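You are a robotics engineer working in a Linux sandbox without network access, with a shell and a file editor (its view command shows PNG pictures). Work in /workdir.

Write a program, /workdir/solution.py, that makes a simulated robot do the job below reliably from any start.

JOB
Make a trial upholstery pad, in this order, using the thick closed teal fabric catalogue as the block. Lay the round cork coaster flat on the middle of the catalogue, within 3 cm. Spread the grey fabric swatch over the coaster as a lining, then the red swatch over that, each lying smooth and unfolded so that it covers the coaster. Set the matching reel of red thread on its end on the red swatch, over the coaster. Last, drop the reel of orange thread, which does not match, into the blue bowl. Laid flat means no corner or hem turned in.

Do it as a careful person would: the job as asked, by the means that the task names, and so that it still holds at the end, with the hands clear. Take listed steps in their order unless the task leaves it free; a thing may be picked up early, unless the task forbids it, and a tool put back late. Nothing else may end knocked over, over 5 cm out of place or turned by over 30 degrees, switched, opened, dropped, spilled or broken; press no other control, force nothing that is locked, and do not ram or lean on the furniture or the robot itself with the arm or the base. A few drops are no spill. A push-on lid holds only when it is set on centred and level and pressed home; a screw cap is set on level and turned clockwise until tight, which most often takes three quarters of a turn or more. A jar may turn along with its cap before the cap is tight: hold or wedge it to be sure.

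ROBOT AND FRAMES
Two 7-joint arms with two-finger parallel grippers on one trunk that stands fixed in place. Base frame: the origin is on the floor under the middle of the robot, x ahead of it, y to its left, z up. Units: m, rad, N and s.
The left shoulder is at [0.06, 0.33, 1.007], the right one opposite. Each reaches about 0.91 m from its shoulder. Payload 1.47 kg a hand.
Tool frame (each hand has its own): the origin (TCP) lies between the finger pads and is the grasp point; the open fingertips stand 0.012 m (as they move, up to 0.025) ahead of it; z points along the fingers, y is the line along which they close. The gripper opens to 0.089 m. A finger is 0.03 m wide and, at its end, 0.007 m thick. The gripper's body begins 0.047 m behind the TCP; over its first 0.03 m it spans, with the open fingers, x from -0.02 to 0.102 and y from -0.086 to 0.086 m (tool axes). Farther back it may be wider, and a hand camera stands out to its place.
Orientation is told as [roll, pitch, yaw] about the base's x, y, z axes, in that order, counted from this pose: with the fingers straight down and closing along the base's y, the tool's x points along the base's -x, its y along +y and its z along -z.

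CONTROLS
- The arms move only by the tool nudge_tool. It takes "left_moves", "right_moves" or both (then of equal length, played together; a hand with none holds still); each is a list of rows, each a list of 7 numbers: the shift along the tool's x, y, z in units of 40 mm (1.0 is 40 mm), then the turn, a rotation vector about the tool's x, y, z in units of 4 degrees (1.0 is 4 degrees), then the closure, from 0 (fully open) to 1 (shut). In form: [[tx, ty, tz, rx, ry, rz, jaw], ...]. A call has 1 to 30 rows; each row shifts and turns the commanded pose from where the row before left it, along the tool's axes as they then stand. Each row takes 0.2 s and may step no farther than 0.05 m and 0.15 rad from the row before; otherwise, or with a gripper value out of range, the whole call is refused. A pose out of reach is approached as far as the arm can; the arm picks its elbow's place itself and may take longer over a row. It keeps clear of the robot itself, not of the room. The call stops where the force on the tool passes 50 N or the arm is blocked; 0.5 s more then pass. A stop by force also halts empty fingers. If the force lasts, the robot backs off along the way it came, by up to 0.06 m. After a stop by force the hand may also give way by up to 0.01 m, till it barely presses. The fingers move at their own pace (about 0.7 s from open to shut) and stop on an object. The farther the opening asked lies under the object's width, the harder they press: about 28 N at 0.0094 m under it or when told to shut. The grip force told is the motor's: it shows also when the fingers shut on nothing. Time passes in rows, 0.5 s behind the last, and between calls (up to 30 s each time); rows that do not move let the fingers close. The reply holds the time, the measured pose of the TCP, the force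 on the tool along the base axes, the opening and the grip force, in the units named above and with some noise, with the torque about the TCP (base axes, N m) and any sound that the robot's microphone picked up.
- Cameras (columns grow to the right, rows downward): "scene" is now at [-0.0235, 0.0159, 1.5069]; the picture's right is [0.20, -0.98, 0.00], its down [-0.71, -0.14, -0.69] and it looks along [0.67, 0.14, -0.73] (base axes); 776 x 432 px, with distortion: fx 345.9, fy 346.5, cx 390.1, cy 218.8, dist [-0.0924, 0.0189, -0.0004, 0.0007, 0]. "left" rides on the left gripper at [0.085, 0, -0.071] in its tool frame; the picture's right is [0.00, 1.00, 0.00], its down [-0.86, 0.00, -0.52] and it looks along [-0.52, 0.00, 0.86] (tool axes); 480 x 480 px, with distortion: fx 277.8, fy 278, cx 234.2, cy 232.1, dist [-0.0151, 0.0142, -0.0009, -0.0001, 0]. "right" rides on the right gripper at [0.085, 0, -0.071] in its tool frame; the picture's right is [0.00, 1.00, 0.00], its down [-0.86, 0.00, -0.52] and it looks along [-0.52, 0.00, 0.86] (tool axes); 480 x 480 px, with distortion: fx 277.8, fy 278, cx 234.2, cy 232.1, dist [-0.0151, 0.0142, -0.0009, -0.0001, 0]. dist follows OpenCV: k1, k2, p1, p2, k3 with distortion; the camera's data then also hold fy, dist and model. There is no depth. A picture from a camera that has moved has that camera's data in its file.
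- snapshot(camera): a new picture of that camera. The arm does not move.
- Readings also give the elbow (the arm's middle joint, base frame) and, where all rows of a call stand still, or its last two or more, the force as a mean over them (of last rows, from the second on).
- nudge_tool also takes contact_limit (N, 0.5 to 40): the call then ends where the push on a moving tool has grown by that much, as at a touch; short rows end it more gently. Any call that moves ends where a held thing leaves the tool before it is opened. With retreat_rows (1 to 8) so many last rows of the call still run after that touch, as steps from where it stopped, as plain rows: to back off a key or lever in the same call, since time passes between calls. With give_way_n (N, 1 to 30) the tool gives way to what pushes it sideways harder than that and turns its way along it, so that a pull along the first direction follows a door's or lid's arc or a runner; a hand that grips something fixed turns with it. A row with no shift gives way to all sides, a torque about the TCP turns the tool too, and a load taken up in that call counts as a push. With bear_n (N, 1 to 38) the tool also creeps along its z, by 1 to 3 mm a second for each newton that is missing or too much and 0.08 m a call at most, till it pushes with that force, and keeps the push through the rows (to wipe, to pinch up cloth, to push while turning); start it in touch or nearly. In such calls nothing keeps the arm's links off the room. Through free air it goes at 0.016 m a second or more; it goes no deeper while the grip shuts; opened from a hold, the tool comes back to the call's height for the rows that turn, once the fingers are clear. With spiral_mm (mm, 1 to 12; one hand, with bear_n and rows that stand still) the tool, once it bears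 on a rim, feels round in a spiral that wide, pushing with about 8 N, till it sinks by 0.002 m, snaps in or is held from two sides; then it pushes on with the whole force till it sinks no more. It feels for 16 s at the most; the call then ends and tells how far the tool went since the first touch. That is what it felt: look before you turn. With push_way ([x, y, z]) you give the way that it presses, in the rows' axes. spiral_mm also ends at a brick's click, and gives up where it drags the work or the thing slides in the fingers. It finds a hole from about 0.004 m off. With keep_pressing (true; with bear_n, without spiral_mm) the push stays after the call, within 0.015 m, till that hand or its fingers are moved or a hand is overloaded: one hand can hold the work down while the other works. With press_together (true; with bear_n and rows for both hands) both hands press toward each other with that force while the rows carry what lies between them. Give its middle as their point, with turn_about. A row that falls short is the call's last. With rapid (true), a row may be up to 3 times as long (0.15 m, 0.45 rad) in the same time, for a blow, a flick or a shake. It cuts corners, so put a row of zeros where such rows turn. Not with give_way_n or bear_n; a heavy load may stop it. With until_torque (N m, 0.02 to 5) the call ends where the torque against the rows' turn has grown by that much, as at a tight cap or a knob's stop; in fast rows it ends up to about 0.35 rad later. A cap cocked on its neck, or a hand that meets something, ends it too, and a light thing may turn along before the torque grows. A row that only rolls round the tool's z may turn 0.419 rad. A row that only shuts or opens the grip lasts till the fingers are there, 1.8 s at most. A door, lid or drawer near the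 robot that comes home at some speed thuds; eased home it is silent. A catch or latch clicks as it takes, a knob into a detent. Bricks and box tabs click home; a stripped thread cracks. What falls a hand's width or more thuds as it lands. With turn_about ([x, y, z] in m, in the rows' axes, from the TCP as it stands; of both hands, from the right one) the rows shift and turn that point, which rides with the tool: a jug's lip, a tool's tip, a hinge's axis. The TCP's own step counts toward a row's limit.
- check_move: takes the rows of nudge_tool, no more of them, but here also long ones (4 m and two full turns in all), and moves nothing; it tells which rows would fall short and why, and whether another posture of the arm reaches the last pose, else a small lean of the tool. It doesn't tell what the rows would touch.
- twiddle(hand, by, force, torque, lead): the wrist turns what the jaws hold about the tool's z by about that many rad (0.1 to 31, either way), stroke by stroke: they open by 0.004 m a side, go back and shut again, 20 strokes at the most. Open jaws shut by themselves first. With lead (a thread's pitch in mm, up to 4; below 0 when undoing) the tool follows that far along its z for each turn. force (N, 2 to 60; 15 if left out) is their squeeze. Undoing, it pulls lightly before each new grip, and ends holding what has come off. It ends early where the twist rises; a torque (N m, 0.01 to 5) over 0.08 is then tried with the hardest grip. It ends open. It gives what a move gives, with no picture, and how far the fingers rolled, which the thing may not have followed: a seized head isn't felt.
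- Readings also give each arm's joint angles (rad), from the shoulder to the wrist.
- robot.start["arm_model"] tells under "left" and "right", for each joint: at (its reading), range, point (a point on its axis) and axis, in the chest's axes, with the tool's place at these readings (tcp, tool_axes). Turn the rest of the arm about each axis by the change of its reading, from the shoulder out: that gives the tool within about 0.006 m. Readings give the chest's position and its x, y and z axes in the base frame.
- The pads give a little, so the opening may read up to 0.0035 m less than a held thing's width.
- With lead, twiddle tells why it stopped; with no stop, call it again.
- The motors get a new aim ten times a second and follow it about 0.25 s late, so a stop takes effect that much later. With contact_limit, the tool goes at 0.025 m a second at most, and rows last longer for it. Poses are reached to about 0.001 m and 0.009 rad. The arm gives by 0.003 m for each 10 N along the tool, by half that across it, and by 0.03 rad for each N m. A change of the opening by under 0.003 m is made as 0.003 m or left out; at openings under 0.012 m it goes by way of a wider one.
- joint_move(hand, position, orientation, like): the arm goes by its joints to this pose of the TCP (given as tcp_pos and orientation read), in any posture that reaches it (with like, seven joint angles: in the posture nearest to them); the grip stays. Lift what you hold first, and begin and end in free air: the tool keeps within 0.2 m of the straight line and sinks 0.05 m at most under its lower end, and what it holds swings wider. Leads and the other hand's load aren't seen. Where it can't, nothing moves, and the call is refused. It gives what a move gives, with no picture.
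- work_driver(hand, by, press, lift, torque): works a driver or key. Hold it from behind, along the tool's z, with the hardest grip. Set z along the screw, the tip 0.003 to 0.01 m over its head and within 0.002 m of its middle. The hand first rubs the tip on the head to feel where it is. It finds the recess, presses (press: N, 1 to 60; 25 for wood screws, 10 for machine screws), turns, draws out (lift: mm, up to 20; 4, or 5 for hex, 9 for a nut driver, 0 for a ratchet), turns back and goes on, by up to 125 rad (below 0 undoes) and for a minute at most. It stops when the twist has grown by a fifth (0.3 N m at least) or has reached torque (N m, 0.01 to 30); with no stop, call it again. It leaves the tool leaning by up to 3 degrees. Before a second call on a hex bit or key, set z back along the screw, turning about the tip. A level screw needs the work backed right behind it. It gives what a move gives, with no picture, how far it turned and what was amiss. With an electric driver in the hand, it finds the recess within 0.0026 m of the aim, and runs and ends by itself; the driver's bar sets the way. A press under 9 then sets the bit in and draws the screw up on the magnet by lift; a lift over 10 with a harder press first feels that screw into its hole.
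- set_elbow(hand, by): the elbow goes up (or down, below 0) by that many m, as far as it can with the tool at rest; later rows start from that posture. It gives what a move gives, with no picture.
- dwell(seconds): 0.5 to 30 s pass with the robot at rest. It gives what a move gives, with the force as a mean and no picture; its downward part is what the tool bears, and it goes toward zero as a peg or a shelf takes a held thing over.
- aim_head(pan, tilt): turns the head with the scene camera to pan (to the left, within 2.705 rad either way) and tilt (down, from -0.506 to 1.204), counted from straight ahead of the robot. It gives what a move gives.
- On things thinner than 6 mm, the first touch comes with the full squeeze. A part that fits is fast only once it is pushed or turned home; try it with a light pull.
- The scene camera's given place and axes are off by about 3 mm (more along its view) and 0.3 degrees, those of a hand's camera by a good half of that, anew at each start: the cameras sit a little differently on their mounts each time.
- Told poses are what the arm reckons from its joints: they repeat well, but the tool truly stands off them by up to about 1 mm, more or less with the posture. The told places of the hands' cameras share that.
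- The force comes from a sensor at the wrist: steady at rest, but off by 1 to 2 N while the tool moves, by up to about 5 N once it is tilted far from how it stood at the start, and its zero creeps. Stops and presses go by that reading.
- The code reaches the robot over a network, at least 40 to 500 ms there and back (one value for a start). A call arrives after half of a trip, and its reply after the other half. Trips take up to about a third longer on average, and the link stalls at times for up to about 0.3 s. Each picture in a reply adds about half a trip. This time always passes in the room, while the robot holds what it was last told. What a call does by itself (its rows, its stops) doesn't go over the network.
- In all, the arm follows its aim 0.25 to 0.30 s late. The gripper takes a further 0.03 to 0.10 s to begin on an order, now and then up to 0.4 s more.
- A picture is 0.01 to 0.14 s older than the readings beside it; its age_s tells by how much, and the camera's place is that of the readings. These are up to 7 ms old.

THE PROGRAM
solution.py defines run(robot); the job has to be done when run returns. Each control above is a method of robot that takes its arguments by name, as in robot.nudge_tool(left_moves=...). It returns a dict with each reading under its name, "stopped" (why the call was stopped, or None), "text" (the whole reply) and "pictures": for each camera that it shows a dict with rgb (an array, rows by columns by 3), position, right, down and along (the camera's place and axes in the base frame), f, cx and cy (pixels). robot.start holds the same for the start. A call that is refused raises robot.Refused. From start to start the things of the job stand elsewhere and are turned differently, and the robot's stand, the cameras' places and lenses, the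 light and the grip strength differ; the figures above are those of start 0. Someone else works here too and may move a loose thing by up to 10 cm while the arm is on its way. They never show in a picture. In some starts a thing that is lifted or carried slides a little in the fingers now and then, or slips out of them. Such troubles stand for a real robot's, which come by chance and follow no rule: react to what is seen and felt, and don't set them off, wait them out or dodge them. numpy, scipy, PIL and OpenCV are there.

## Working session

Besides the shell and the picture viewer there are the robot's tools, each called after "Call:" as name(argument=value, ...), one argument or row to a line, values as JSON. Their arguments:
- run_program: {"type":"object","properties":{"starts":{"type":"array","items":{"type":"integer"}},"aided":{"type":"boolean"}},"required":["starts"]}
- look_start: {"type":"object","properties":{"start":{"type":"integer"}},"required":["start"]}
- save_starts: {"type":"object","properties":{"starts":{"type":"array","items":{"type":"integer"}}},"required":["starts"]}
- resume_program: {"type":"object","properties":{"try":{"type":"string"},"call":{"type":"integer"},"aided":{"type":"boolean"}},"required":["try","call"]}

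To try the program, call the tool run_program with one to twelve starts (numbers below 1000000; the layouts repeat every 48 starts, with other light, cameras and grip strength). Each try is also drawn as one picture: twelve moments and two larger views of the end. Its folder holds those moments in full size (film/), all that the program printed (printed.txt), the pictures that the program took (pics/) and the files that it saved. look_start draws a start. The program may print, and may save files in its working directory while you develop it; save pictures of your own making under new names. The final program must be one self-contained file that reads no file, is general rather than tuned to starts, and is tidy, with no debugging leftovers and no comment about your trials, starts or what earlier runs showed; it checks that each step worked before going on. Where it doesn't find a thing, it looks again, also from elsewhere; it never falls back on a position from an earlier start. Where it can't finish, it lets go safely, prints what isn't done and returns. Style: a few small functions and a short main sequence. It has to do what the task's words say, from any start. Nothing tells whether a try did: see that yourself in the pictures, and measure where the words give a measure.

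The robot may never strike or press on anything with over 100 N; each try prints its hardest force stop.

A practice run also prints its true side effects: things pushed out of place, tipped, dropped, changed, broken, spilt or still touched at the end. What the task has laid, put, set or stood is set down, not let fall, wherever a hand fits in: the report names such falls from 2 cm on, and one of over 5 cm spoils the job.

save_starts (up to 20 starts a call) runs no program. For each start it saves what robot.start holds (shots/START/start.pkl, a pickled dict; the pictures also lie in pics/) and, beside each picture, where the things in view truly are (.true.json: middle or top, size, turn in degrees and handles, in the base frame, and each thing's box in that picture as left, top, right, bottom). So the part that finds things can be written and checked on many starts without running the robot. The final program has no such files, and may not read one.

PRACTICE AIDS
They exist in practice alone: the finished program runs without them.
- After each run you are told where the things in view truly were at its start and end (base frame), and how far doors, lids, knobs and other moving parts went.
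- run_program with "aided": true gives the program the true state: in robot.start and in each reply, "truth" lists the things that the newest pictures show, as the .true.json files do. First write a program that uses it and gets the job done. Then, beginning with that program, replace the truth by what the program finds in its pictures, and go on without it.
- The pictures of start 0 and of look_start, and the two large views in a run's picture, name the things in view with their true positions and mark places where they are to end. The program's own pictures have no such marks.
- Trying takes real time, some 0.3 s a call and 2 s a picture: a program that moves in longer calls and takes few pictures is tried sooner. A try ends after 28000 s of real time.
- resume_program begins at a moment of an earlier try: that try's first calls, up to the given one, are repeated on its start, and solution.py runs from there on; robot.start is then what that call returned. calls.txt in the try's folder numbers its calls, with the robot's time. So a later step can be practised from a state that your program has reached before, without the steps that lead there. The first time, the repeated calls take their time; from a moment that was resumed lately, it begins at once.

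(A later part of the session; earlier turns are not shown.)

View /workdir/view/t.jpg

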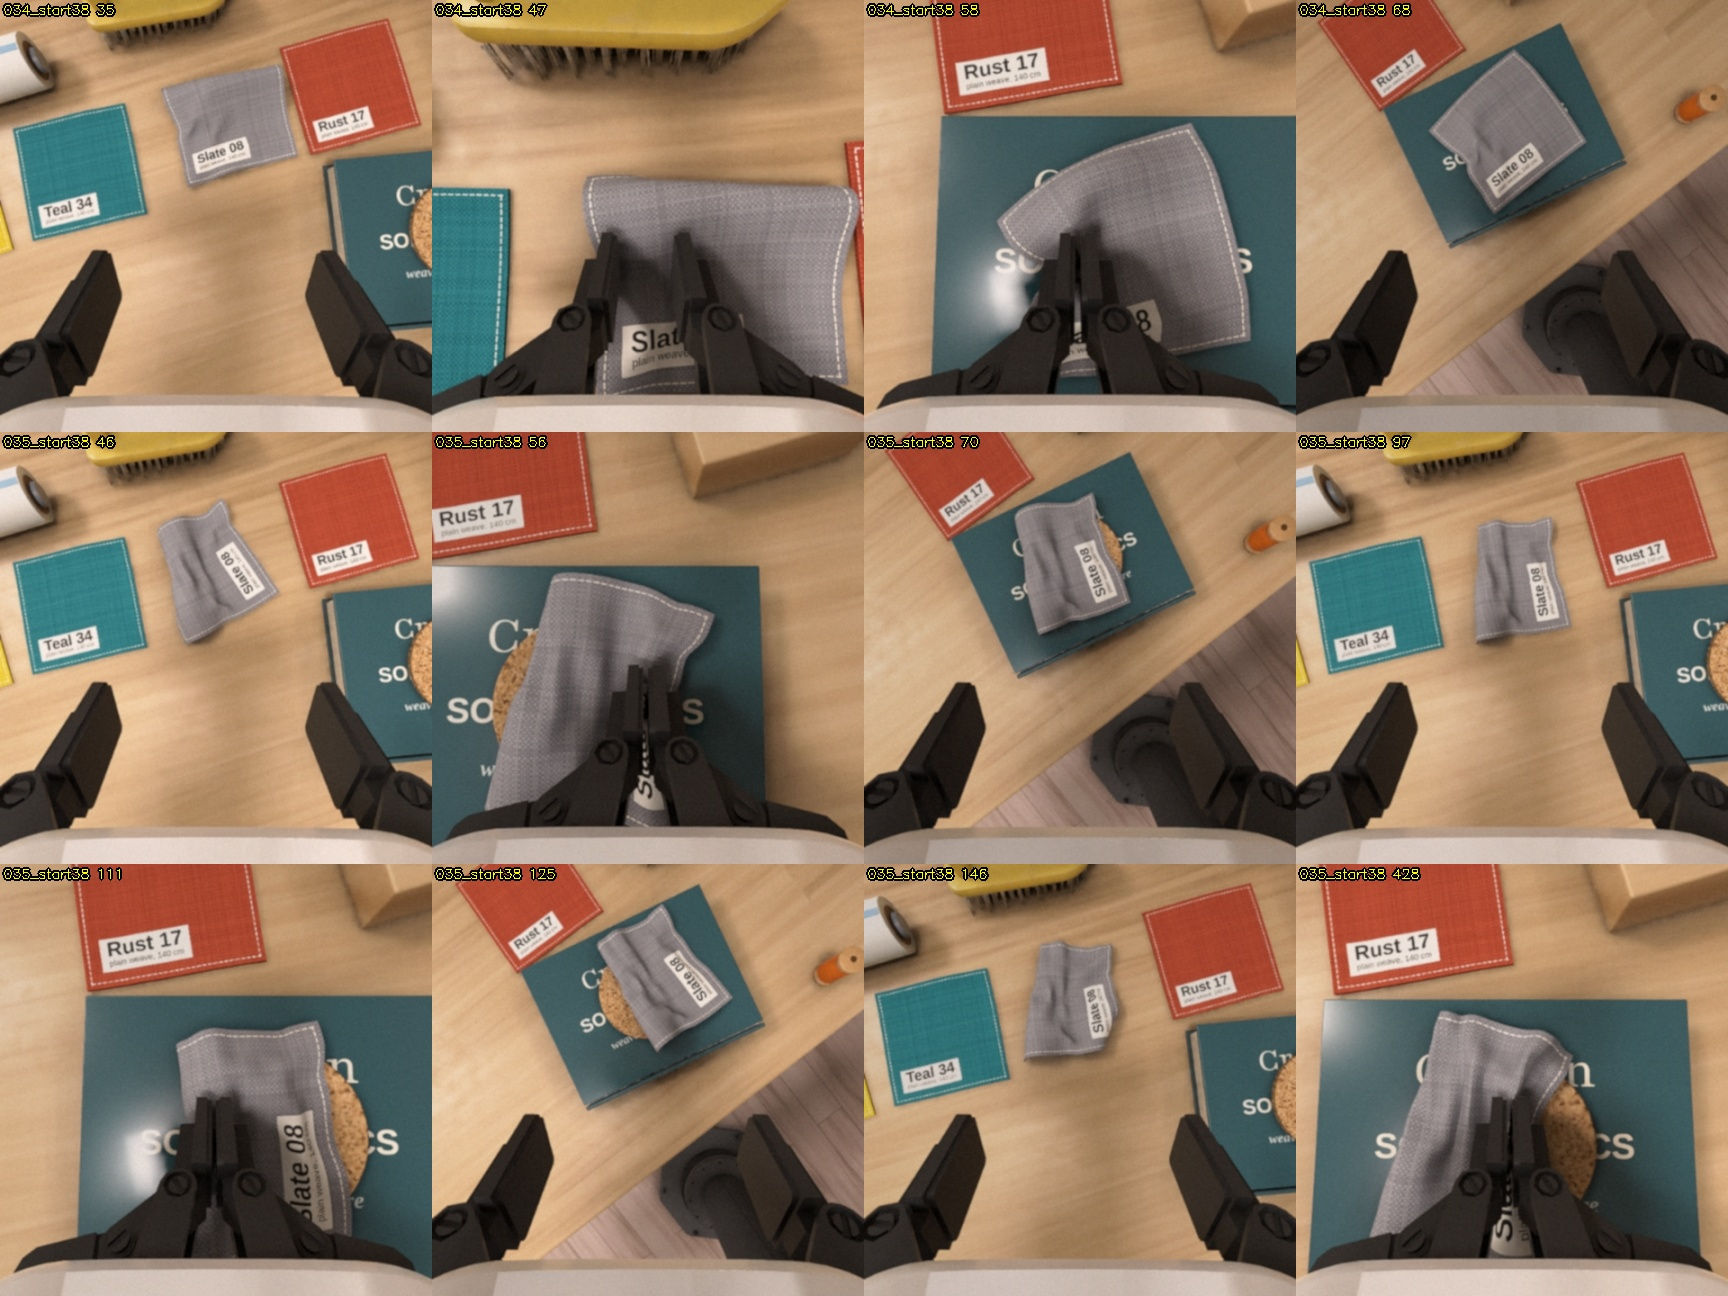

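```bash
cd /workdir && ls && wc -l src/*.py && cat src/a_base.py src/b_arm.py
```

```text
build.sh
dev
pics
runs
shots
solution.py
src
start0
tools
view
   79 src/a_base.py
  139 src/b_arm.py
  154 src/c_see.py
  158 src/d_bench.py
  134 src/e_coaster.py
  185 src/f_cloth.py
  167 src/g_reels.py
   34 src/h_main.py
 1050 total
"""Make a trial upholstery pad: coaster, grey swatch, red swatch and red reel on the
catalogue, then the orange reel into the bowl."""
from collections import namedtuple
from contextlib import suppress
from itertools import product

import cv2
import numpy as np
from scipy.spatial.transform import Rotation

TABLE = 0.75                        # height of the table top
BOOK_H = 0.028
BOOK = (0.22, 0.173)
COASTER_R, COASTER_H = 0.05, 0.006
SWATCH = 0.13
REEL_R, REEL_H = 0.014, 0.043
BOWL_R, BOWL_H = 0.065, 0.085

OPEN = 0.0888                       # widest opening of the jaws
CAMERA = np.array([0.085, 0.0, -0.071])
UP = np.array([0.0, 0.0, 1.0])
FINGERS_DOWN = np.diag([-1.0, 1.0, -1.0])
rad = np.radians
norm = np.linalg.norm
AZIMUTHS = rad(np.arange(-180, 180, 15))
QUARTERS = rad([0, 90, 180, 270])


class Setback(Exception):
    """A move went wrong; the step can be taken up again."""


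class Trouble(Exception):
    """A step cannot be finished."""


# ---------------------------------------------------------------- geometry

def heading(angle):
    return np.array([np.cos(angle), np.sin(angle), 0.0])


def bearing(vector):
    return np.arctan2(vector[1], vector[0])


def wrap(angle, period=2 * np.pi):
    return (angle + period / 2) % period - period / 2


def at_height(point, z):
    return np.array([point[0], point[1], z])


def gap(a, b):
    """Horizontal distance."""
    return norm(np.subtract(a, b)[..., :2], axis=-1)


def aim(azimuth, lean=0.0, spin=0.0):
    """Tool axes with the fingers leaning towards azimuth; without spin the camera is on that side."""
    return Rotation.from_euler("ZYZ", [azimuth, -lean, np.pi + spin]).as_matrix() @ FINGERS_DOWN


def attitude(axes):
    """The azimuth and the lean of tool axes without spin."""
    return bearing(axes[:, 1]) + np.pi / 2, np.arctan2(axes[2, 0], -axes[2, 2])


def tip_ahead(width):
    """How far the fingertips stand ahead of the TCP at this opening."""
    return np.interp(width, [0, 0.02, 0.04, 0.06, 0.08, OPEN], [0.0244, 0.0254, 0.0243, 0.0214, 0.0158, 0.0124])


def tips_at(point, axes, width):
    """The pose that puts the lowest edge of the fingertips at point."""
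    low_side = -0.015 if axes[2, 0] > 0.02 else 0.0
    return point - axes @ [low_side, 0, tip_ahead(width)], axes


# ---------------------------------------------------------------- the arms

class Arm:
    """One arm, moved by poses (position, axes[, opening]) in the base frame."""

    def __init__(self, robot, side):
        self.robot, self.side = robot, side
        self.sign = 1 if side == "left" else -1
        self.shoulder = np.array([0.06, 0.33 * self.sign, 1.007])
        self.read(robot.start)
        self.pos, self.axes, self.opening = self.true_pos, self.true_axes, self.width

    def read(self, reply):
        self.true_pos = np.array(reply[self.side + "_tcp_pos"])
        self.true_axes = Rotation.from_euler("xyz", reply[self.side + "_orientation"]).as_matrix() @ FINGERS_DOWN
        self.width = reply[self.side + "_width"]
        self.torque = np.array(reply[self.side + "_ft_torque"])
        self.elbow_roll = reply[self.side + "_joint angles"][2]

    def outward(self, point):
        return bearing(point - self.shoulder)

    def twist(self, pos, axes):
        """How far the hand is turned away from pointing outward."""
        return wrap(attitude(axes)[0] - self.outward(pos))

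    def sweep(self, start, end):
        """Poses from start to end that keep the jaws level and never turn the hand towards the shoulder."""
        first, last = [[*pos, self.twist(pos, axes), attitude(axes)[1]] for pos, axes in (start, end)]
        return [(row[:3], aim(self.outward(row[:3]) + row[3], row[4])) for row in np.linspace(first, last, 5)]

    def slack(self, pos, axes, *_):
        """How far (m) a pose lies inside the arm's comfortable range."""
        wrist = pos - 0.247 * axes[:, 2] - self.shoulder
        along = wrist @ axes[:, 2]
        stretch = np.hypot(along, norm(wrist - along * axes[:, 2]) - 0.076)
        return min(0.64 - stretch, norm(wrist[:2]) - 0.22)

    def rows(self, poses, step):
        """The nudge rows that lead through the poses, each with the pose at its end."""
        pos, axes, opening = self.pos, self.axes, self.opening
        for goal, goal_axes, *rest in poses:
            turn = Rotation.from_matrix(axes.T @ goal_axes).as_rotvec()
            count = int(max(norm(goal - pos) / step, norm(turn) / min(0.13, 5 * step))) + 1
            shift, widen = (goal - pos) / count, ((rest[0] if rest else opening) - opening) / count
            for _ in range(count):
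                opening += widen
                row = [*(axes.T @ shift / 0.04), *np.degrees(turn / count / 4), np.clip(1 - opening / OPEN, 0, 1)]
                pos, axes = pos + shift, axes @ Rotation.from_rotvec(turn / count).as_matrix()
                yield [float(x) for x in row], (pos, axes, opening)

    def move(self, *poses, step=0.04, **options):
        """Go straight through the poses, at step metres a row. Returns whether a contact_limit ended it."""
        plan = list(self.rows(poses, step))
        for first in range(0, len(plan), 30):
            rows, ends = zip(*plan[first:first + 30])
            reply = self.robot.nudge_tool(**{self.side + "_moves": list(rows)}, **options)
            self.read(reply)
            self.pos, self.axes, self.opening = ends[-1]
            if reply["stopped"] or norm(self.pos - self.true_pos) > 0.003:
                self.pos = self.true_pos
            if Rotation.from_matrix(self.axes.T @ self.true_axes).magnitude() > 0.02:
                self.axes = self.true_axes
            if reply["stopped"] and "contact_limit" in options and "left the tool" not in reply["text"]:
                return True
            if reply["stopped"]:
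                raise Setback(reply["stopped"])
        return False

    def shift(self, vector, **options):
        return self.move((self.pos + vector, self.axes), **options)

    def grip(self, opening):
        return self.move((self.pos, self.axes, opening))

    def bear_down(self, force, *poses):
        """Build up a downward push, then keep it while going through the poses."""
        self.move(*[(self.pos, self.axes)] * 6, *poses, step=0.008, bear_n=force, push_way=(-self.axes[2]).tolist())
        self.pos = self.true_pos

    def holds(self, thickness):
        """Whether the shut fingers have something of about this thickness between them."""
        return self.opening < thickness and 0.4 * thickness < self.width < 1.3 * thickness + 0.006

    def touch_down(self, depth, force=2.0):
        """Sink gently by depth at most. Returns whether something was touched."""
        return self.shift(-depth * UP, step=0.003, contact_limit=force)

    def press_evenly(self, depth, force):
        """Touch down and push, rolling the hand until both fingertips bear alike."""
        idle, way = self.torque, heading(attitude(self.axes)[0])
        if not self.touch_down(depth):
            raise Setback("the fingers found nothing to press on")
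        for _ in range(5):
            self.bear_down(force)
            tipping = (self.torque - idle) @ way
            if abs(tipping) < 0.005 * force:
                break
            self.move((self.pos, Rotation.from_rotvec(0.15 * tipping * way).as_matrix() @ self.axes))

    def let_go(self):
        """Open a little, rise clear and open wide."""
        self.move((self.pos, self.axes, self.width + 0.009), (self.pos, self.axes, self.width + 0.023))
        self.move((self.pos + 0.05 * UP, self.axes), (self.pos + 0.12 * UP, self.axes, OPEN), step=0.02)

    def swing(self, pos, axes):
        """Go by the joints, through free air, into the natural posture for a pose."""
        camera_side = wrap(bearing(axes[:, 0]) - self.outward(pos))
        like = [-self.sign * self.outward(pos), 0.2, 0.0, 2.0, 0.0, 1.0, self.sign * camera_side]
        angles = Rotation.from_matrix(axes @ FINGERS_DOWN).as_euler("xyz")
        self.read(self.robot.joint_move(hand=self.side, position=pos.tolist(), orientation=angles.tolist(),
                                        like=[float(x) for x in like]))
        arrived = norm(pos - self.true_pos) < 0.005
        self.pos, self.axes = (pos, axes) if arrived else (self.true_pos, self.true_axes)

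    def view_pose(self, target, height, azimuth=None):
        """A pose whose camera has the target in the part of its picture above the fingers."""
        azimuth = self.outward(target) if azimuth is None else azimuth
        lean = np.interp(gap(target, self.shoulder), [0.4, 0.85], rad([12, 40]))
        axes = aim(azimuth, lean)
        eye = target + height * (UP - heading(azimuth) * np.tan(lean - rad(14)))
        return eye - axes @ CAMERA, axes

    def raised(self, azimuth):
        """A pose high above the table and near the shoulder."""
        return at_height(self.shoulder + 0.38 * heading(azimuth), 1.08), aim(azimuth, rad(10))

    def rise(self):
        """Get up into free air, from where the arm can be swung."""
        if abs(self.axes[2, 1]) > 0.5:
            self.move((at_height(self.pos, max(self.pos[2], 0.98)), self.axes))
        elif self.pos[2] < 1.05 or gap(self.pos, self.shoulder) > 0.55:
            self.move(self.raised(self.outward(self.pos)))

    def view(self, unseen=0.0):
        reply = self.robot.snapshot(camera=self.side)
        return View(reply["pictures"][self.side], self.width, unseen)
```

```bash
cd /workdir && cat src/c_see.py src/d_bench.py src/e_coaster.py
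```

```text
# ---------------------------------------------------------------- seeing

# Log colour ratios (red/green, blue/green) relative to the table's wood, and their tolerances.
TINTS = {
    "wood": [(0.01, -0.03), (0.14, 0.09)],
    "cork": [(0.08, -0.10), (0.14, 0.13)],
    "teal": [(-0.50, 0.29), (0.19, 0.14)],
    "grey": [(-0.16, 0.29), (0.11, 0.10)],
    "white": [(-0.14, 0.23), (0.12, 0.11)],
    "red": [(0.64, -0.04), (0.24, 0.20)],
    "crimson": [(0.95, 0.07), (0.30, 0.25)],
    "thread": [(1.10, 0.10), (0.26, 0.25)],
    "orange": [(0.50, -0.58), (0.22, 0.25)],
    "warm": [(0.25, -0.30), (0.40, 0.35)],
    "blue": [(-0.40, 0.50), (0.20, 0.10)],
}

# A patch of one colour at some height; outline gives the signed distance from its border.
Patch = namedtuple("Patch", "colour height outline band")
Thing = namedtuple("Thing", "name size height patches turns least_score toppled", defaults=[None])
Sighting = namedtuple("Sighting", "at turn score")


def disc(radius):
    return lambda x, y: np.hypot(x, y) - radius


def rectangle(length, width):
    return lambda x, y: np.maximum(abs(x) - length / 2, abs(y) - width / 2)


def corner(x, y):
    """The near left corner of the table, whose left edge runs along x."""
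    return np.where(np.hypot(x, y) < 0.2, np.maximum(-x, y), np.inf)


SQUARE = rectangle(SWATCH, SWATCH)
WHITE_END = Patch("white", REEL_H, disc(REEL_R), 0.01)
HOLE = Patch("spot", REEL_H, disc(0.003), 0.008)
THREAD = rectangle(0.033, 0.025)
TABLE_CORNER = Thing("table corner", 0.4, 0, [Patch("wood", 0, corner, 0.02)], 80, 0.5)
CATALOGUE = Thing("catalogue", 0.22, BOOK_H, [Patch("teal", BOOK_H - 0.004, rectangle(*BOOK), 0.02)], 180, 0.45)
COASTER = Thing("coaster", 0.1, COASTER_H, [Patch("cork", COASTER_H, disc(COASTER_R), 0.025)], 0, 0.45)
GREY = Thing("grey swatch", SWATCH, 0.002, [Patch("grey", 0.002, SQUARE, 0.02)], 90, 0.5)
RED = Thing("red swatch", SWATCH, 0.002, [Patch("red", 0.002, SQUARE, 0.02)], 90, 0.45)
BOWL = Thing("bowl", 0.13, BOWL_H, [Patch("blue", BOWL_H, disc(BOWL_R), 0.03)], 0, 0.45)
RED_REEL = Thing("red reel", 0.03, REEL_H, [WHITE_END, Patch("crimson", 0.01, disc(REEL_R), 0.012)], 0, 0.2,
                 Thing("red reel", 0.05, 2 * REEL_R, [Patch("thread", REEL_R, THREAD, 0.012)], 180, 0.42))
ORANGE_REEL = Thing("orange reel", 0.03, REEL_H, [Patch("orange", 0.01, disc(REEL_R), 0.012)], 0, 0.35,
                    Thing("orange reel", 0.05, 2 * REEL_R, [Patch("orange", REEL_R, THREAD, 0.012)], 180, 0.6))
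RED_END = Thing("red reel", 0.03, REEL_H, [WHITE_END, HOLE], 0, 0.5)
ORANGE_END = Thing("orange reel", 0.01, REEL_H, [HOLE], 0, 0.65)


def blur(image, sigma):
    return cv2.GaussianBlur(image, (0, 0), sigma)


class View:
    """A picture in which things are found by laying their outlines over its colours.

    What the picture does not show counts as fitting by the share unseen."""

    def __init__(self, picture, opening=None, unseen=0.0):
        self.camera, self.unseen = picture, unseen
        level = np.log(picture["rgb"].astype(np.float32) + 8)
        smooth = blur(level, 0.7)
        colour = np.dstack([smooth[..., ::2] - smooth[..., 1:2], smooth[..., 1]])
        colour -= self.wood(colour.reshape(-1, 3)[::7])
        self.tint, self.light, self.grain = colour[..., :2], colour[..., 2], level[..., 1] - blur(level[..., 1], 2)
        self.clear = np.ones_like(self.light) if opening is None else self.past_fingers(opening)

    def past_fingers(self, opening):
        """The pixels of a hand's camera that the hand itself does not hide."""
        row, column = np.indices(self.light.shape)
        aside = abs(column - self.camera["cx"])
        outer = 1300 * opening + np.interp(row, [250, 330, 380, 410], [28, 60, 125, 210])
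        hidden = (row > 250) & (aside > 1080 * opening - 2) & (aside < outer) | (row > 420)
        return np.float32(~hidden)

    @staticmethod
    def wood(colours):
        """The colour of the table in this light: that of the yellower ones among the warm pixels."""
        usual = np.array([0.18, -0.3, 5.1])
        warm = colours[(abs(colours - usual) < [0.16, 0.18, 0.8]).all(axis=1)]
        if len(warm) < 500:
            return usual
        return np.median(warm[abs(warm[:, 1] - np.percentile(warm[:, 1], 20)) < 0.08], axis=0)

    def layer(self, colour):
        """How well each pixel fits a colour, from 0 to 1."""
        if colour == "spot":
            return np.clip((cv2.morphologyEx(self.light, cv2.MORPH_BLACKHAT, np.ones((15, 15))) - 0.15) / 0.4, 0, 1)
        tint = blur(self.tint, 1.2) if colour == "cork" else self.tint
        middle, tolerance = TINTS[colour]
        fit = np.clip(2.5 - 1.5 * norm((tint - middle) / tolerance, axis=2), 0, 1)
        if colour == "cork":
            fit *= np.clip(blur(abs(self.grain), 1.5) / 0.015 - 1, 0, 1)
        darkest = {"grey": -0.8, "white": -0.5}.get(colour, -2.5)
        return (fit * np.clip((self.light - darkest) / 0.2, 0, 1)).astype(np.float32)

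    def pixels(self, points):
        cam = self.camera
        rays = (points - cam["position"]) @ np.array([cam["right"], cam["down"], cam["along"]]).T
        x, y = np.moveaxis(rays[..., :2] / np.maximum(rays[..., 2:], 1e-3), -1, 0)
        k1, k2, p1, p2, k3 = cam["dist"]
        r2 = np.minimum(x * x + y * y, 3.0)
        k = 1 + r2 * (k1 + r2 * (k2 + r2 * k3))
        u = cam["f"] * (x * k + 2 * p1 * x * y + p2 * (r2 + 2 * x * x)) + cam["cx"]
        v = cam["fy"] * (y * k + p1 * (r2 + 2 * y * y) + 2 * p2 * x * y) + cam["cy"]
        return np.dstack([u, v]).clip(-9, 9999).astype(np.float32)

    def plan(self, layer, middle, reach, cell):
        """Seen from above, on the level through middle: where a colour is, and where it is not."""
        both = (np.dstack([layer, 1 - layer]) - self.unseen) * self.clear[..., None]
        pixels = self.pixels(middle + np.dstack([*grid(reach, cell), 0 * grid(reach, cell)[0]]))
        return cv2.split(cv2.remap(both, pixels, None, cv2.INTER_LINEAR) + self.unseen)

    def share(self, colour, middle, radius):
        """How much of a level disc shows a colour."""
        plan, _ = self.plan(self.layer(colour), middle, radius, 0.001)
        return plan[np.hypot(*grid(radius, 0.001)) < radius].mean()

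    def match(self, thing, near, reach, turns, cell):
        """The best fit of a thing that stands on the level of near, within reach of it."""
        x, y = grid(reach, cell)
        scores = np.ones((len(turns), *x.shape)) * (np.hypot(x, y) <= reach)
        for patch in thing.patches:
            size = 0.65 * thing.size + patch.band
            u, v = grid(size, cell)
            plans = self.plan(self.layer(patch.colour), near + patch.height * UP, (len(x) + len(u) - 2) / 2 * cell, cell)
            for score, turn in zip(scores, turns):
                distance = patch.outline(u * np.cos(turn) + v * np.sin(turn), v * np.cos(turn) - u * np.sin(turn))
                for plan, side in zip(plans, (-1, 1)):
                    band = np.clip(side * distance / cell + 0.5, 0, 1) * (abs(distance) < patch.band)
                    cover = cv2.matchTemplate(plan, (band / band.sum()).astype(np.float32), cv2.TM_CCORR)
                    score *= cover
        k, i, j = np.unravel_index(scores.argmax(), scores.shape)
        return Sighting(near + [x[i, j], y[i, j], 0], turns[k], scores[k, i, j])

    def find(self, thing, near, reach, facing=0.0):
        """A sighting of the thing within reach of near, or None."""
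        turns = facing + rad(np.arange(-thing.turns / 2, thing.turns / 2 + 1, 5))
        rough = self.match(thing, near, reach, turns, 0.005 if thing.size > 0.1 else 0.002)
        turns = rough.turn + rad(np.arange(-4, 5) if thing.turns else [0])
        fine = self.match(thing, rough.at, 0.01, turns, 0.00125)
        return fine if fine.score >= thing.least_score else None


def grid(reach, cell):
    steps = np.arange(-round(reach / cell), round(reach / cell) + 1) * cell
    return np.meshgrid(steps, steps, indexing="ij")


# ---------------------------------------------------------------- keeping track of the table

def outline_of_hand(opening):
    """Points on the fingers, their linkage, the camera and the wrist, in the tool's frame."""
    half = opening / 2
    parts = [((-0.015, 0.015), half + 0.007, tip_ahead(opening)), ((-0.015, 0.015), half + 0.015, -0.01),
             ((-0.02, 0.02), half + 0.05, -0.045), ((-0.02, 0.102), 0.03, -0.047),
             ((-0.06, -0.04), 0.04, -0.075), ((-0.06, 0.05), 0.04, -0.125), ((-0.13, 0.05), 0.05, -0.25)]
    return np.array([[x, y * k, z] for xs, y, z in parts for x in np.linspace(*xs, 5) for k in (-1, -0.5, 0.5, 1)])


class Bench:
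    """The two arms at the table, and where each thing was last seen."""

    def __init__(self, robot):
        self.robot = robot
        self.arms = self.left, self.right = Arm(robot, "left"), Arm(robot, "right")
        self.ahead = robot.start["head pan, tilt"][0]
        self.seen, self.first_seen = {}, {}
        self.latest_view = None
        self.parked = set()
        self.misses = []
        self.coaster_offset = np.zeros(3)

    def park(self, arm):
        if arm not in self.parked:
            arm.rise()
            arm.swing(*arm.raised(self.ahead + arm.sign * rad(70)))
            self.parked.add(arm)

    def bring(self, arm, target):
        """Have this arm alone over the table."""
        self.park(self.right if arm is self.left else self.left)
        if arm in self.parked or abs(arm.elbow_roll) > 0.6 or abs(arm.axes[2, 1]) > 0.5:
            if arm not in self.parked:
                arm.rise()
            arm.swing(*arm.raised(arm.outward(target)))
            self.parked.discard(arm)

    def nearest_arm(self, point):
        return min(self.arms, key=lambda arm: gap(point, arm.shoulder))

    def outside(self, thing, points):
        """How far points lie outside a thing's outline, seen from above."""
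        at, turn, _ = self.seen[thing.name]
        along, across = (points - at) @ heading(turn), (points - at) @ heading(turn + np.pi / 2)
        return thing.patches[0].outline(along, across)

    def over(self, thing, point, margin=0.0):
        return thing.name in self.seen and self.outside(thing, point) < margin

    def ground(self, point):
        """The place on the table or the catalogue that lies under a point."""
        return at_height(point, TABLE + BOOK_H * self.over(CATALOGUE, point))

    def footing(self, point):
        """The same, but on top of the finished pad where that is in the way."""
        return self.ground(point) + (COASTER_H + 0.002) * UP * self.over(COASTER, point, 0.012)

    def clearance(self, points, ignore=()):
        """The least distance of the points from the things that stand on the table."""
        things = [t for t in (CATALOGUE, BOWL, RED_REEL, ORANGE_REEL) if t.name in self.seen and t not in ignore]
        return min((np.maximum(self.outside(t, points), points[:, 2] - self.seen[t.name].at[2] - t.height).min()
                    for t in things), default=1.0)

    def merit(self, arm, poses, opening, ignore=()):
        """Zero for poses that are well in range, natural and clear of everything; less otherwise."""
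        points = np.vstack([pos + outline_of_hand(opening) @ axes.T for pos, axes in poses])
        twist = max(abs(arm.twist(*pose)) for pose in poses)
        slack = min(arm.slack(*pose) for pose in poses)
        return (min(slack - 0.03, 0) + 4 * min(slack, 0) + 3 * min(self.clearance(points, ignore) - 0.015, 0)
                - 0.005 * twist - 0.1 * max(twist - rad(100), 0))

    def note(self, view, thing, near, reach):
        """Find a thing in a view, on whatever it rests, and remember it."""
        found = view.find(thing._replace(least_score=thing.least_score / 2), near, reach, self.ahead)
        if found:
            rest = self.footing(found.at) if thing.name.endswith("reel") else self.ground(found.at)
            found = view.find(thing, found.at if thing in (CATALOGUE, BOWL) else rest, 0.04, self.ahead)
        if found and gap(found.at, self.nearest_arm(found.at).shoulder) < 0.95:
            self.seen[thing.name] = found
            self.first_seen.setdefault(thing.name, found)
            return found
        return thing.toppled and self.note(view, thing.toppled, near, reach)

    def expect(self, thing, place):
        """Remember where to look for a thing that has been handled."""
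        self.seen[thing.name] = Sighting(self.ground(place), self.ahead, 0.0)

    def view(self, arm, target, height):
        self.bring(arm, target)
        arm.move(arm.view_pose(target, height))
        self.latest_view = arm.view()
        return self.latest_view

    def survey(self, things):
        """Look over the whole table with the head. Returns the things that were not found."""
        for arm in self.arms:
            self.park(arm)
        self.robot.aim_head(pan=self.ahead, tilt=0.85)
        view = View(self.robot.snapshot(camera="scene")["pictures"]["scene"])
        middle = at_height(0.6 * heading(self.ahead), TABLE)
        return [thing for thing in things if not self.note(view, thing, middle, 0.7)]

    def scan(self, things):
        """Look for things with the hands' cameras, place by place. Returns those still missing."""
        for across, along in (0.3, 0.55), (0.2, 0.75), (0.0, 0.5), (-0.1, 0.75), (-0.3, 0.5), (-0.5, 0.6):
            if things:
                spot = at_height(along * heading(self.ahead) + across * heading(self.ahead + np.pi / 2), TABLE)
                view = self.view(self.nearest_arm(spot), spot, 0.42)
                things = [thing for thing in things if not self.note(view, thing, spot, 0.4)]
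        return things

    def search(self, thing):
        if self.survey([thing]) and self.scan([thing]):
            raise Trouble(f"the {thing.name} is not to be found within reach")

    def where(self, thing):
        if thing.name not in self.seen:
            self.search(thing)
        return self.seen[thing.name].at

    def locate(self, thing, arm):
        """A fresh sighting from right above the thing."""
        for _ in range(5):
            last = self.where(thing)
            found = self.note(self.view(arm, last, 0.21 + thing.height + thing.size / 2), thing, last, 0.2)
            if not found:
                del self.seen[thing.name]
            elif gap(found.at, last) < 0.04:
                return found
        raise Trouble(f"the {thing.name} cannot be made out")

    def glance(self, thing, arm):
        """Look past the fingers from close by. Returns how far the thing has been moved since it was last seen."""
        last = self.seen[thing.name]
        found = arm.view(unseen=0.5).find(thing._replace(turns=min(thing.turns, 60)), last.at, 0.13, last.turn)
        if not found or gap(found.at, last.at) < 0.015:
            return np.zeros(3)
        self.seen[thing.name] = found
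        return found.at - last.at

    def pad(self, arm):
        """The middle of the coaster's top, once it lies on the catalogue."""
        self.expect(COASTER, self.locate(CATALOGUE, arm).at + self.coaster_offset)
        return self.where(COASTER) + COASTER_H * UP

    def free_hands(self, thing):
        """After a setback: set down whatever is still held, rise clear and note where the thing was left."""
        for arm in set(self.arms) - self.parked:
            self.expect(thing, arm.pos)
            with suppress(Setback):
                if arm.opening < 0.001 < arm.width:
                    arm.touch_down(arm.pos[2] - TABLE)
            with suppress(Setback):
                arm.let_go()


# ---------------------------------------------------------------- the coaster

PUSH_OPENING = 0.06
SCOOP_SLOPE = rad(38)


def find_table_corner(bench, arm):
    """The table's near left corner, from a wide look that a closer one bears out."""
    ahead, left = heading(bench.ahead), heading(bench.ahead + np.pi / 2)
    for aside in (0.12, 0.25, 0.0):
        spot = at_height(bench.where(COASTER), TABLE) - 0.1 * ahead + aside * left
        wide = bench.view(arm, spot, 0.42).find(TABLE_CORNER, spot, 0.3, bench.ahead)
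        if wide:
            inside = wide.at + 0.1 * heading(wide.turn) - 0.05 * heading(wide.turn + np.pi / 2)
            close = bench.view(arm, inside, 0.3).find(TABLE_CORNER, wide.at, 0.1, bench.ahead)
            if close and gap(close.at, wide.at) < 0.03:
                return close
    raise Trouble("the table's edge cannot be made out")


def push_poses(arm, start, end):
    """Where the hand begins and ends to slide the coaster, cradled between the open fingertips."""
    way = heading(bearing(end - start))
    axes = aim(arm.outward(start) + wrap(bearing(way) - arm.outward(start), np.pi))
    behind = np.sqrt(COASTER_R ** 2 - PUSH_OPENING ** 2 / 4) + 0.015
    return [tips_at(tips + 0.0025 * UP, axes, PUSH_OPENING) for tips in (start - (behind + 0.01) * way, end - behind * way)]


def push_coaster(arm, start, end):
    (first, axes), (last, _) = push_poses(arm, start, end)
    arm.move((first + 0.07 * UP, axes, PUSH_OPENING), (first + 0.04 * UP, axes))
    if arm.move((first, axes), step=0.005, contact_limit=4):
        raise Setback("the fingers came down on something")
    arm.move((last, axes), step=0.008)
    arm.shift(0.005 * heading(bearing(start - end)))
    arm.shift(0.1 * UP)


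def drag_coaster(arm, start, way):
    """Draw the coaster some way along by fingertips on its top, where there is no room behind it."""
    pos, axes = tips_at(at_height(start - 0.01 * way, TABLE + BOOK_H + 0.015), aim(arm.outward(start)), 0.02)
    arm.move((pos + 0.04 * UP, axes, 0.02), (pos, axes))
    if arm.touch_down(BOOK_H + 0.012):
        arm.bear_down(7.0, (arm.pos + 0.075 * way, axes))
    arm.shift(0.1 * UP)


def slide_towards_edge(bench, arm, start, edge):
    """Push the coaster out over the left edge, or else get it clear of what is in the way. Returns its new place."""
    ahead, left = heading(edge.turn), heading(edge.turn + np.pi / 2)
    spots = [edge.at + along * ahead - 0.02 * left for along in np.arange(0.06, 0.2, 0.01)]

    def merit(end):
        squeeze = min(bench.clearance(np.linspace(start, end, 12)) - COASTER_R - 0.003, 0)
        return 10 * squeeze + bench.merit(arm, push_poses(arm, start, end), PUSH_OPENING) - 0.1 * gap(end, spots[2])

    end = max(spots, key=merit)
    if merit(end) > -0.04:
        push_coaster(arm, start, end)
    else:
        end = max((start + 0.03 * heading(angle) for angle in AZIMUTHS),
                  key=lambda place: bench.clearance(place[None]) - 0.7 * gap(place, spots[2]))
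        drag_coaster(arm, start, heading(bearing(end - start)))
    return end


def scoop_pose(centre, azimuth, tilt, opening, drop=0.0):
    """The pose in which the lower finger bears the rim of a coaster that is tilted about its far edge."""
    way = heading(azimuth)
    rim = centre + COASTER_R * way + 2 * COASTER_R * (np.sin(tilt) * UP - np.cos(tilt) * way) - drop * UP
    axes = aim(azimuth, np.pi / 2 - SCOOP_SLOPE, np.pi / 2)
    upper_side = axes[:, 1] * np.sign(axes[2, 1])
    return rim + upper_side * opening / 2 - axes[:, 2] * (tip_ahead(opening) - 0.02), axes, opening


def scoop_coaster(arm, centre, azimuth):
    """Get a finger under the overhanging rim, tilt the coaster up and shut on it."""
    under, axes, opening = scoop_pose(centre, azimuth, 0, 0.05, drop=0.006)
    outside = under - 0.045 * heading(azimuth)
    arm.swing(outside + 0.12 * UP, axes)
    arm.move((outside, axes, opening), step=0.02)
    arm.move((under, axes), step=0.005, contact_limit=4)
    arm.move(*[scoop_pose(centre, azimuth, tilt, opening) for tilt in np.linspace(0, SCOOP_SLOPE, 5)], step=0.006)
    arm.move(*[scoop_pose(centre, azimuth, SCOOP_SLOPE, width) for width in np.linspace(opening, COASTER_H, 9)[1:]])
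    arm.grip(0)
    return arm.holds(COASTER_H)


def set_coaster_down(arm, centre, azimuth):
    """Rest the far edge, open, lower the near rim on the lower finger and draw it out."""
    arm.move(scoop_pose(centre, azimuth, SCOOP_SLOPE, COASTER_H, drop=-0.001)[:2], step=0.004, contact_limit=2)
    arm.move(*[scoop_pose(centre, azimuth, SCOOP_SLOPE, width) for width in np.linspace(0.015, 0.055, 5)],
             *[scoop_pose(centre, azimuth, tilt, 0.055) for tilt in rad([30, 24, 18, 13])], step=0.006)
    arm.shift(-0.03 * heading(azimuth), step=0.004)


def carry_coaster(bench, arm, centre, edge):
    inward = edge.turn - np.pi / 2
    if scoop_coaster(arm, centre, inward + rad(10)):
        azimuth = inward + rad(35)
        goal = bench.ground(bench.where(CATALOGUE)) - 0.006 * heading(azimuth)
        lifted = arm.pos + (BOOK_H + 0.015) * UP + 0.04 * heading(inward)
        arm.move((lifted, arm.axes), scoop_pose(goal, azimuth, SCOOP_SLOPE, COASTER_H, drop=-0.015)[:2], step=0.015)
        moved = bench.glance(CATALOGUE, arm)
        arm.shift(moved, step=0.015)
        set_coaster_down(arm, goal + moved, azimuth)
        bench.expect(COASTER, goal + moved)
    else:
        arm.move((arm.pos - 0.04 * heading(inward), arm.axes, 0.05), step=0.01)
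    arm.shift(0.14 * UP)
    arm.grip(OPEN)


def lay_coaster(bench, coaster):
    """Slide the coaster out over the table's edge, where it can be gripped, and lay it on the catalogue."""
    arm = bench.left
    book = bench.locate(CATALOGUE, arm).at
    if TABLE_CORNER.name not in bench.seen:
        bench.seen[TABLE_CORNER.name] = find_table_corner(bench, arm)
    edge = bench.seen[TABLE_CORNER.name]
    place = bench.locate(coaster, arm).at
    if gap(place, book) < 0.015:
        bench.coaster_offset = at_height(place - book, 0)
        return True
    if (edge.at - place) @ heading(edge.turn + np.pi / 2) < 0.026:
        carry_coaster(bench, arm, place, edge)
    elif place[2] > TABLE:
        push_coaster(arm, place, bench.ground(book))
        bench.expect(coaster, book)
    else:
        bench.expect(coaster, slide_towards_edge(bench, arm, place, edge))
    return False
```

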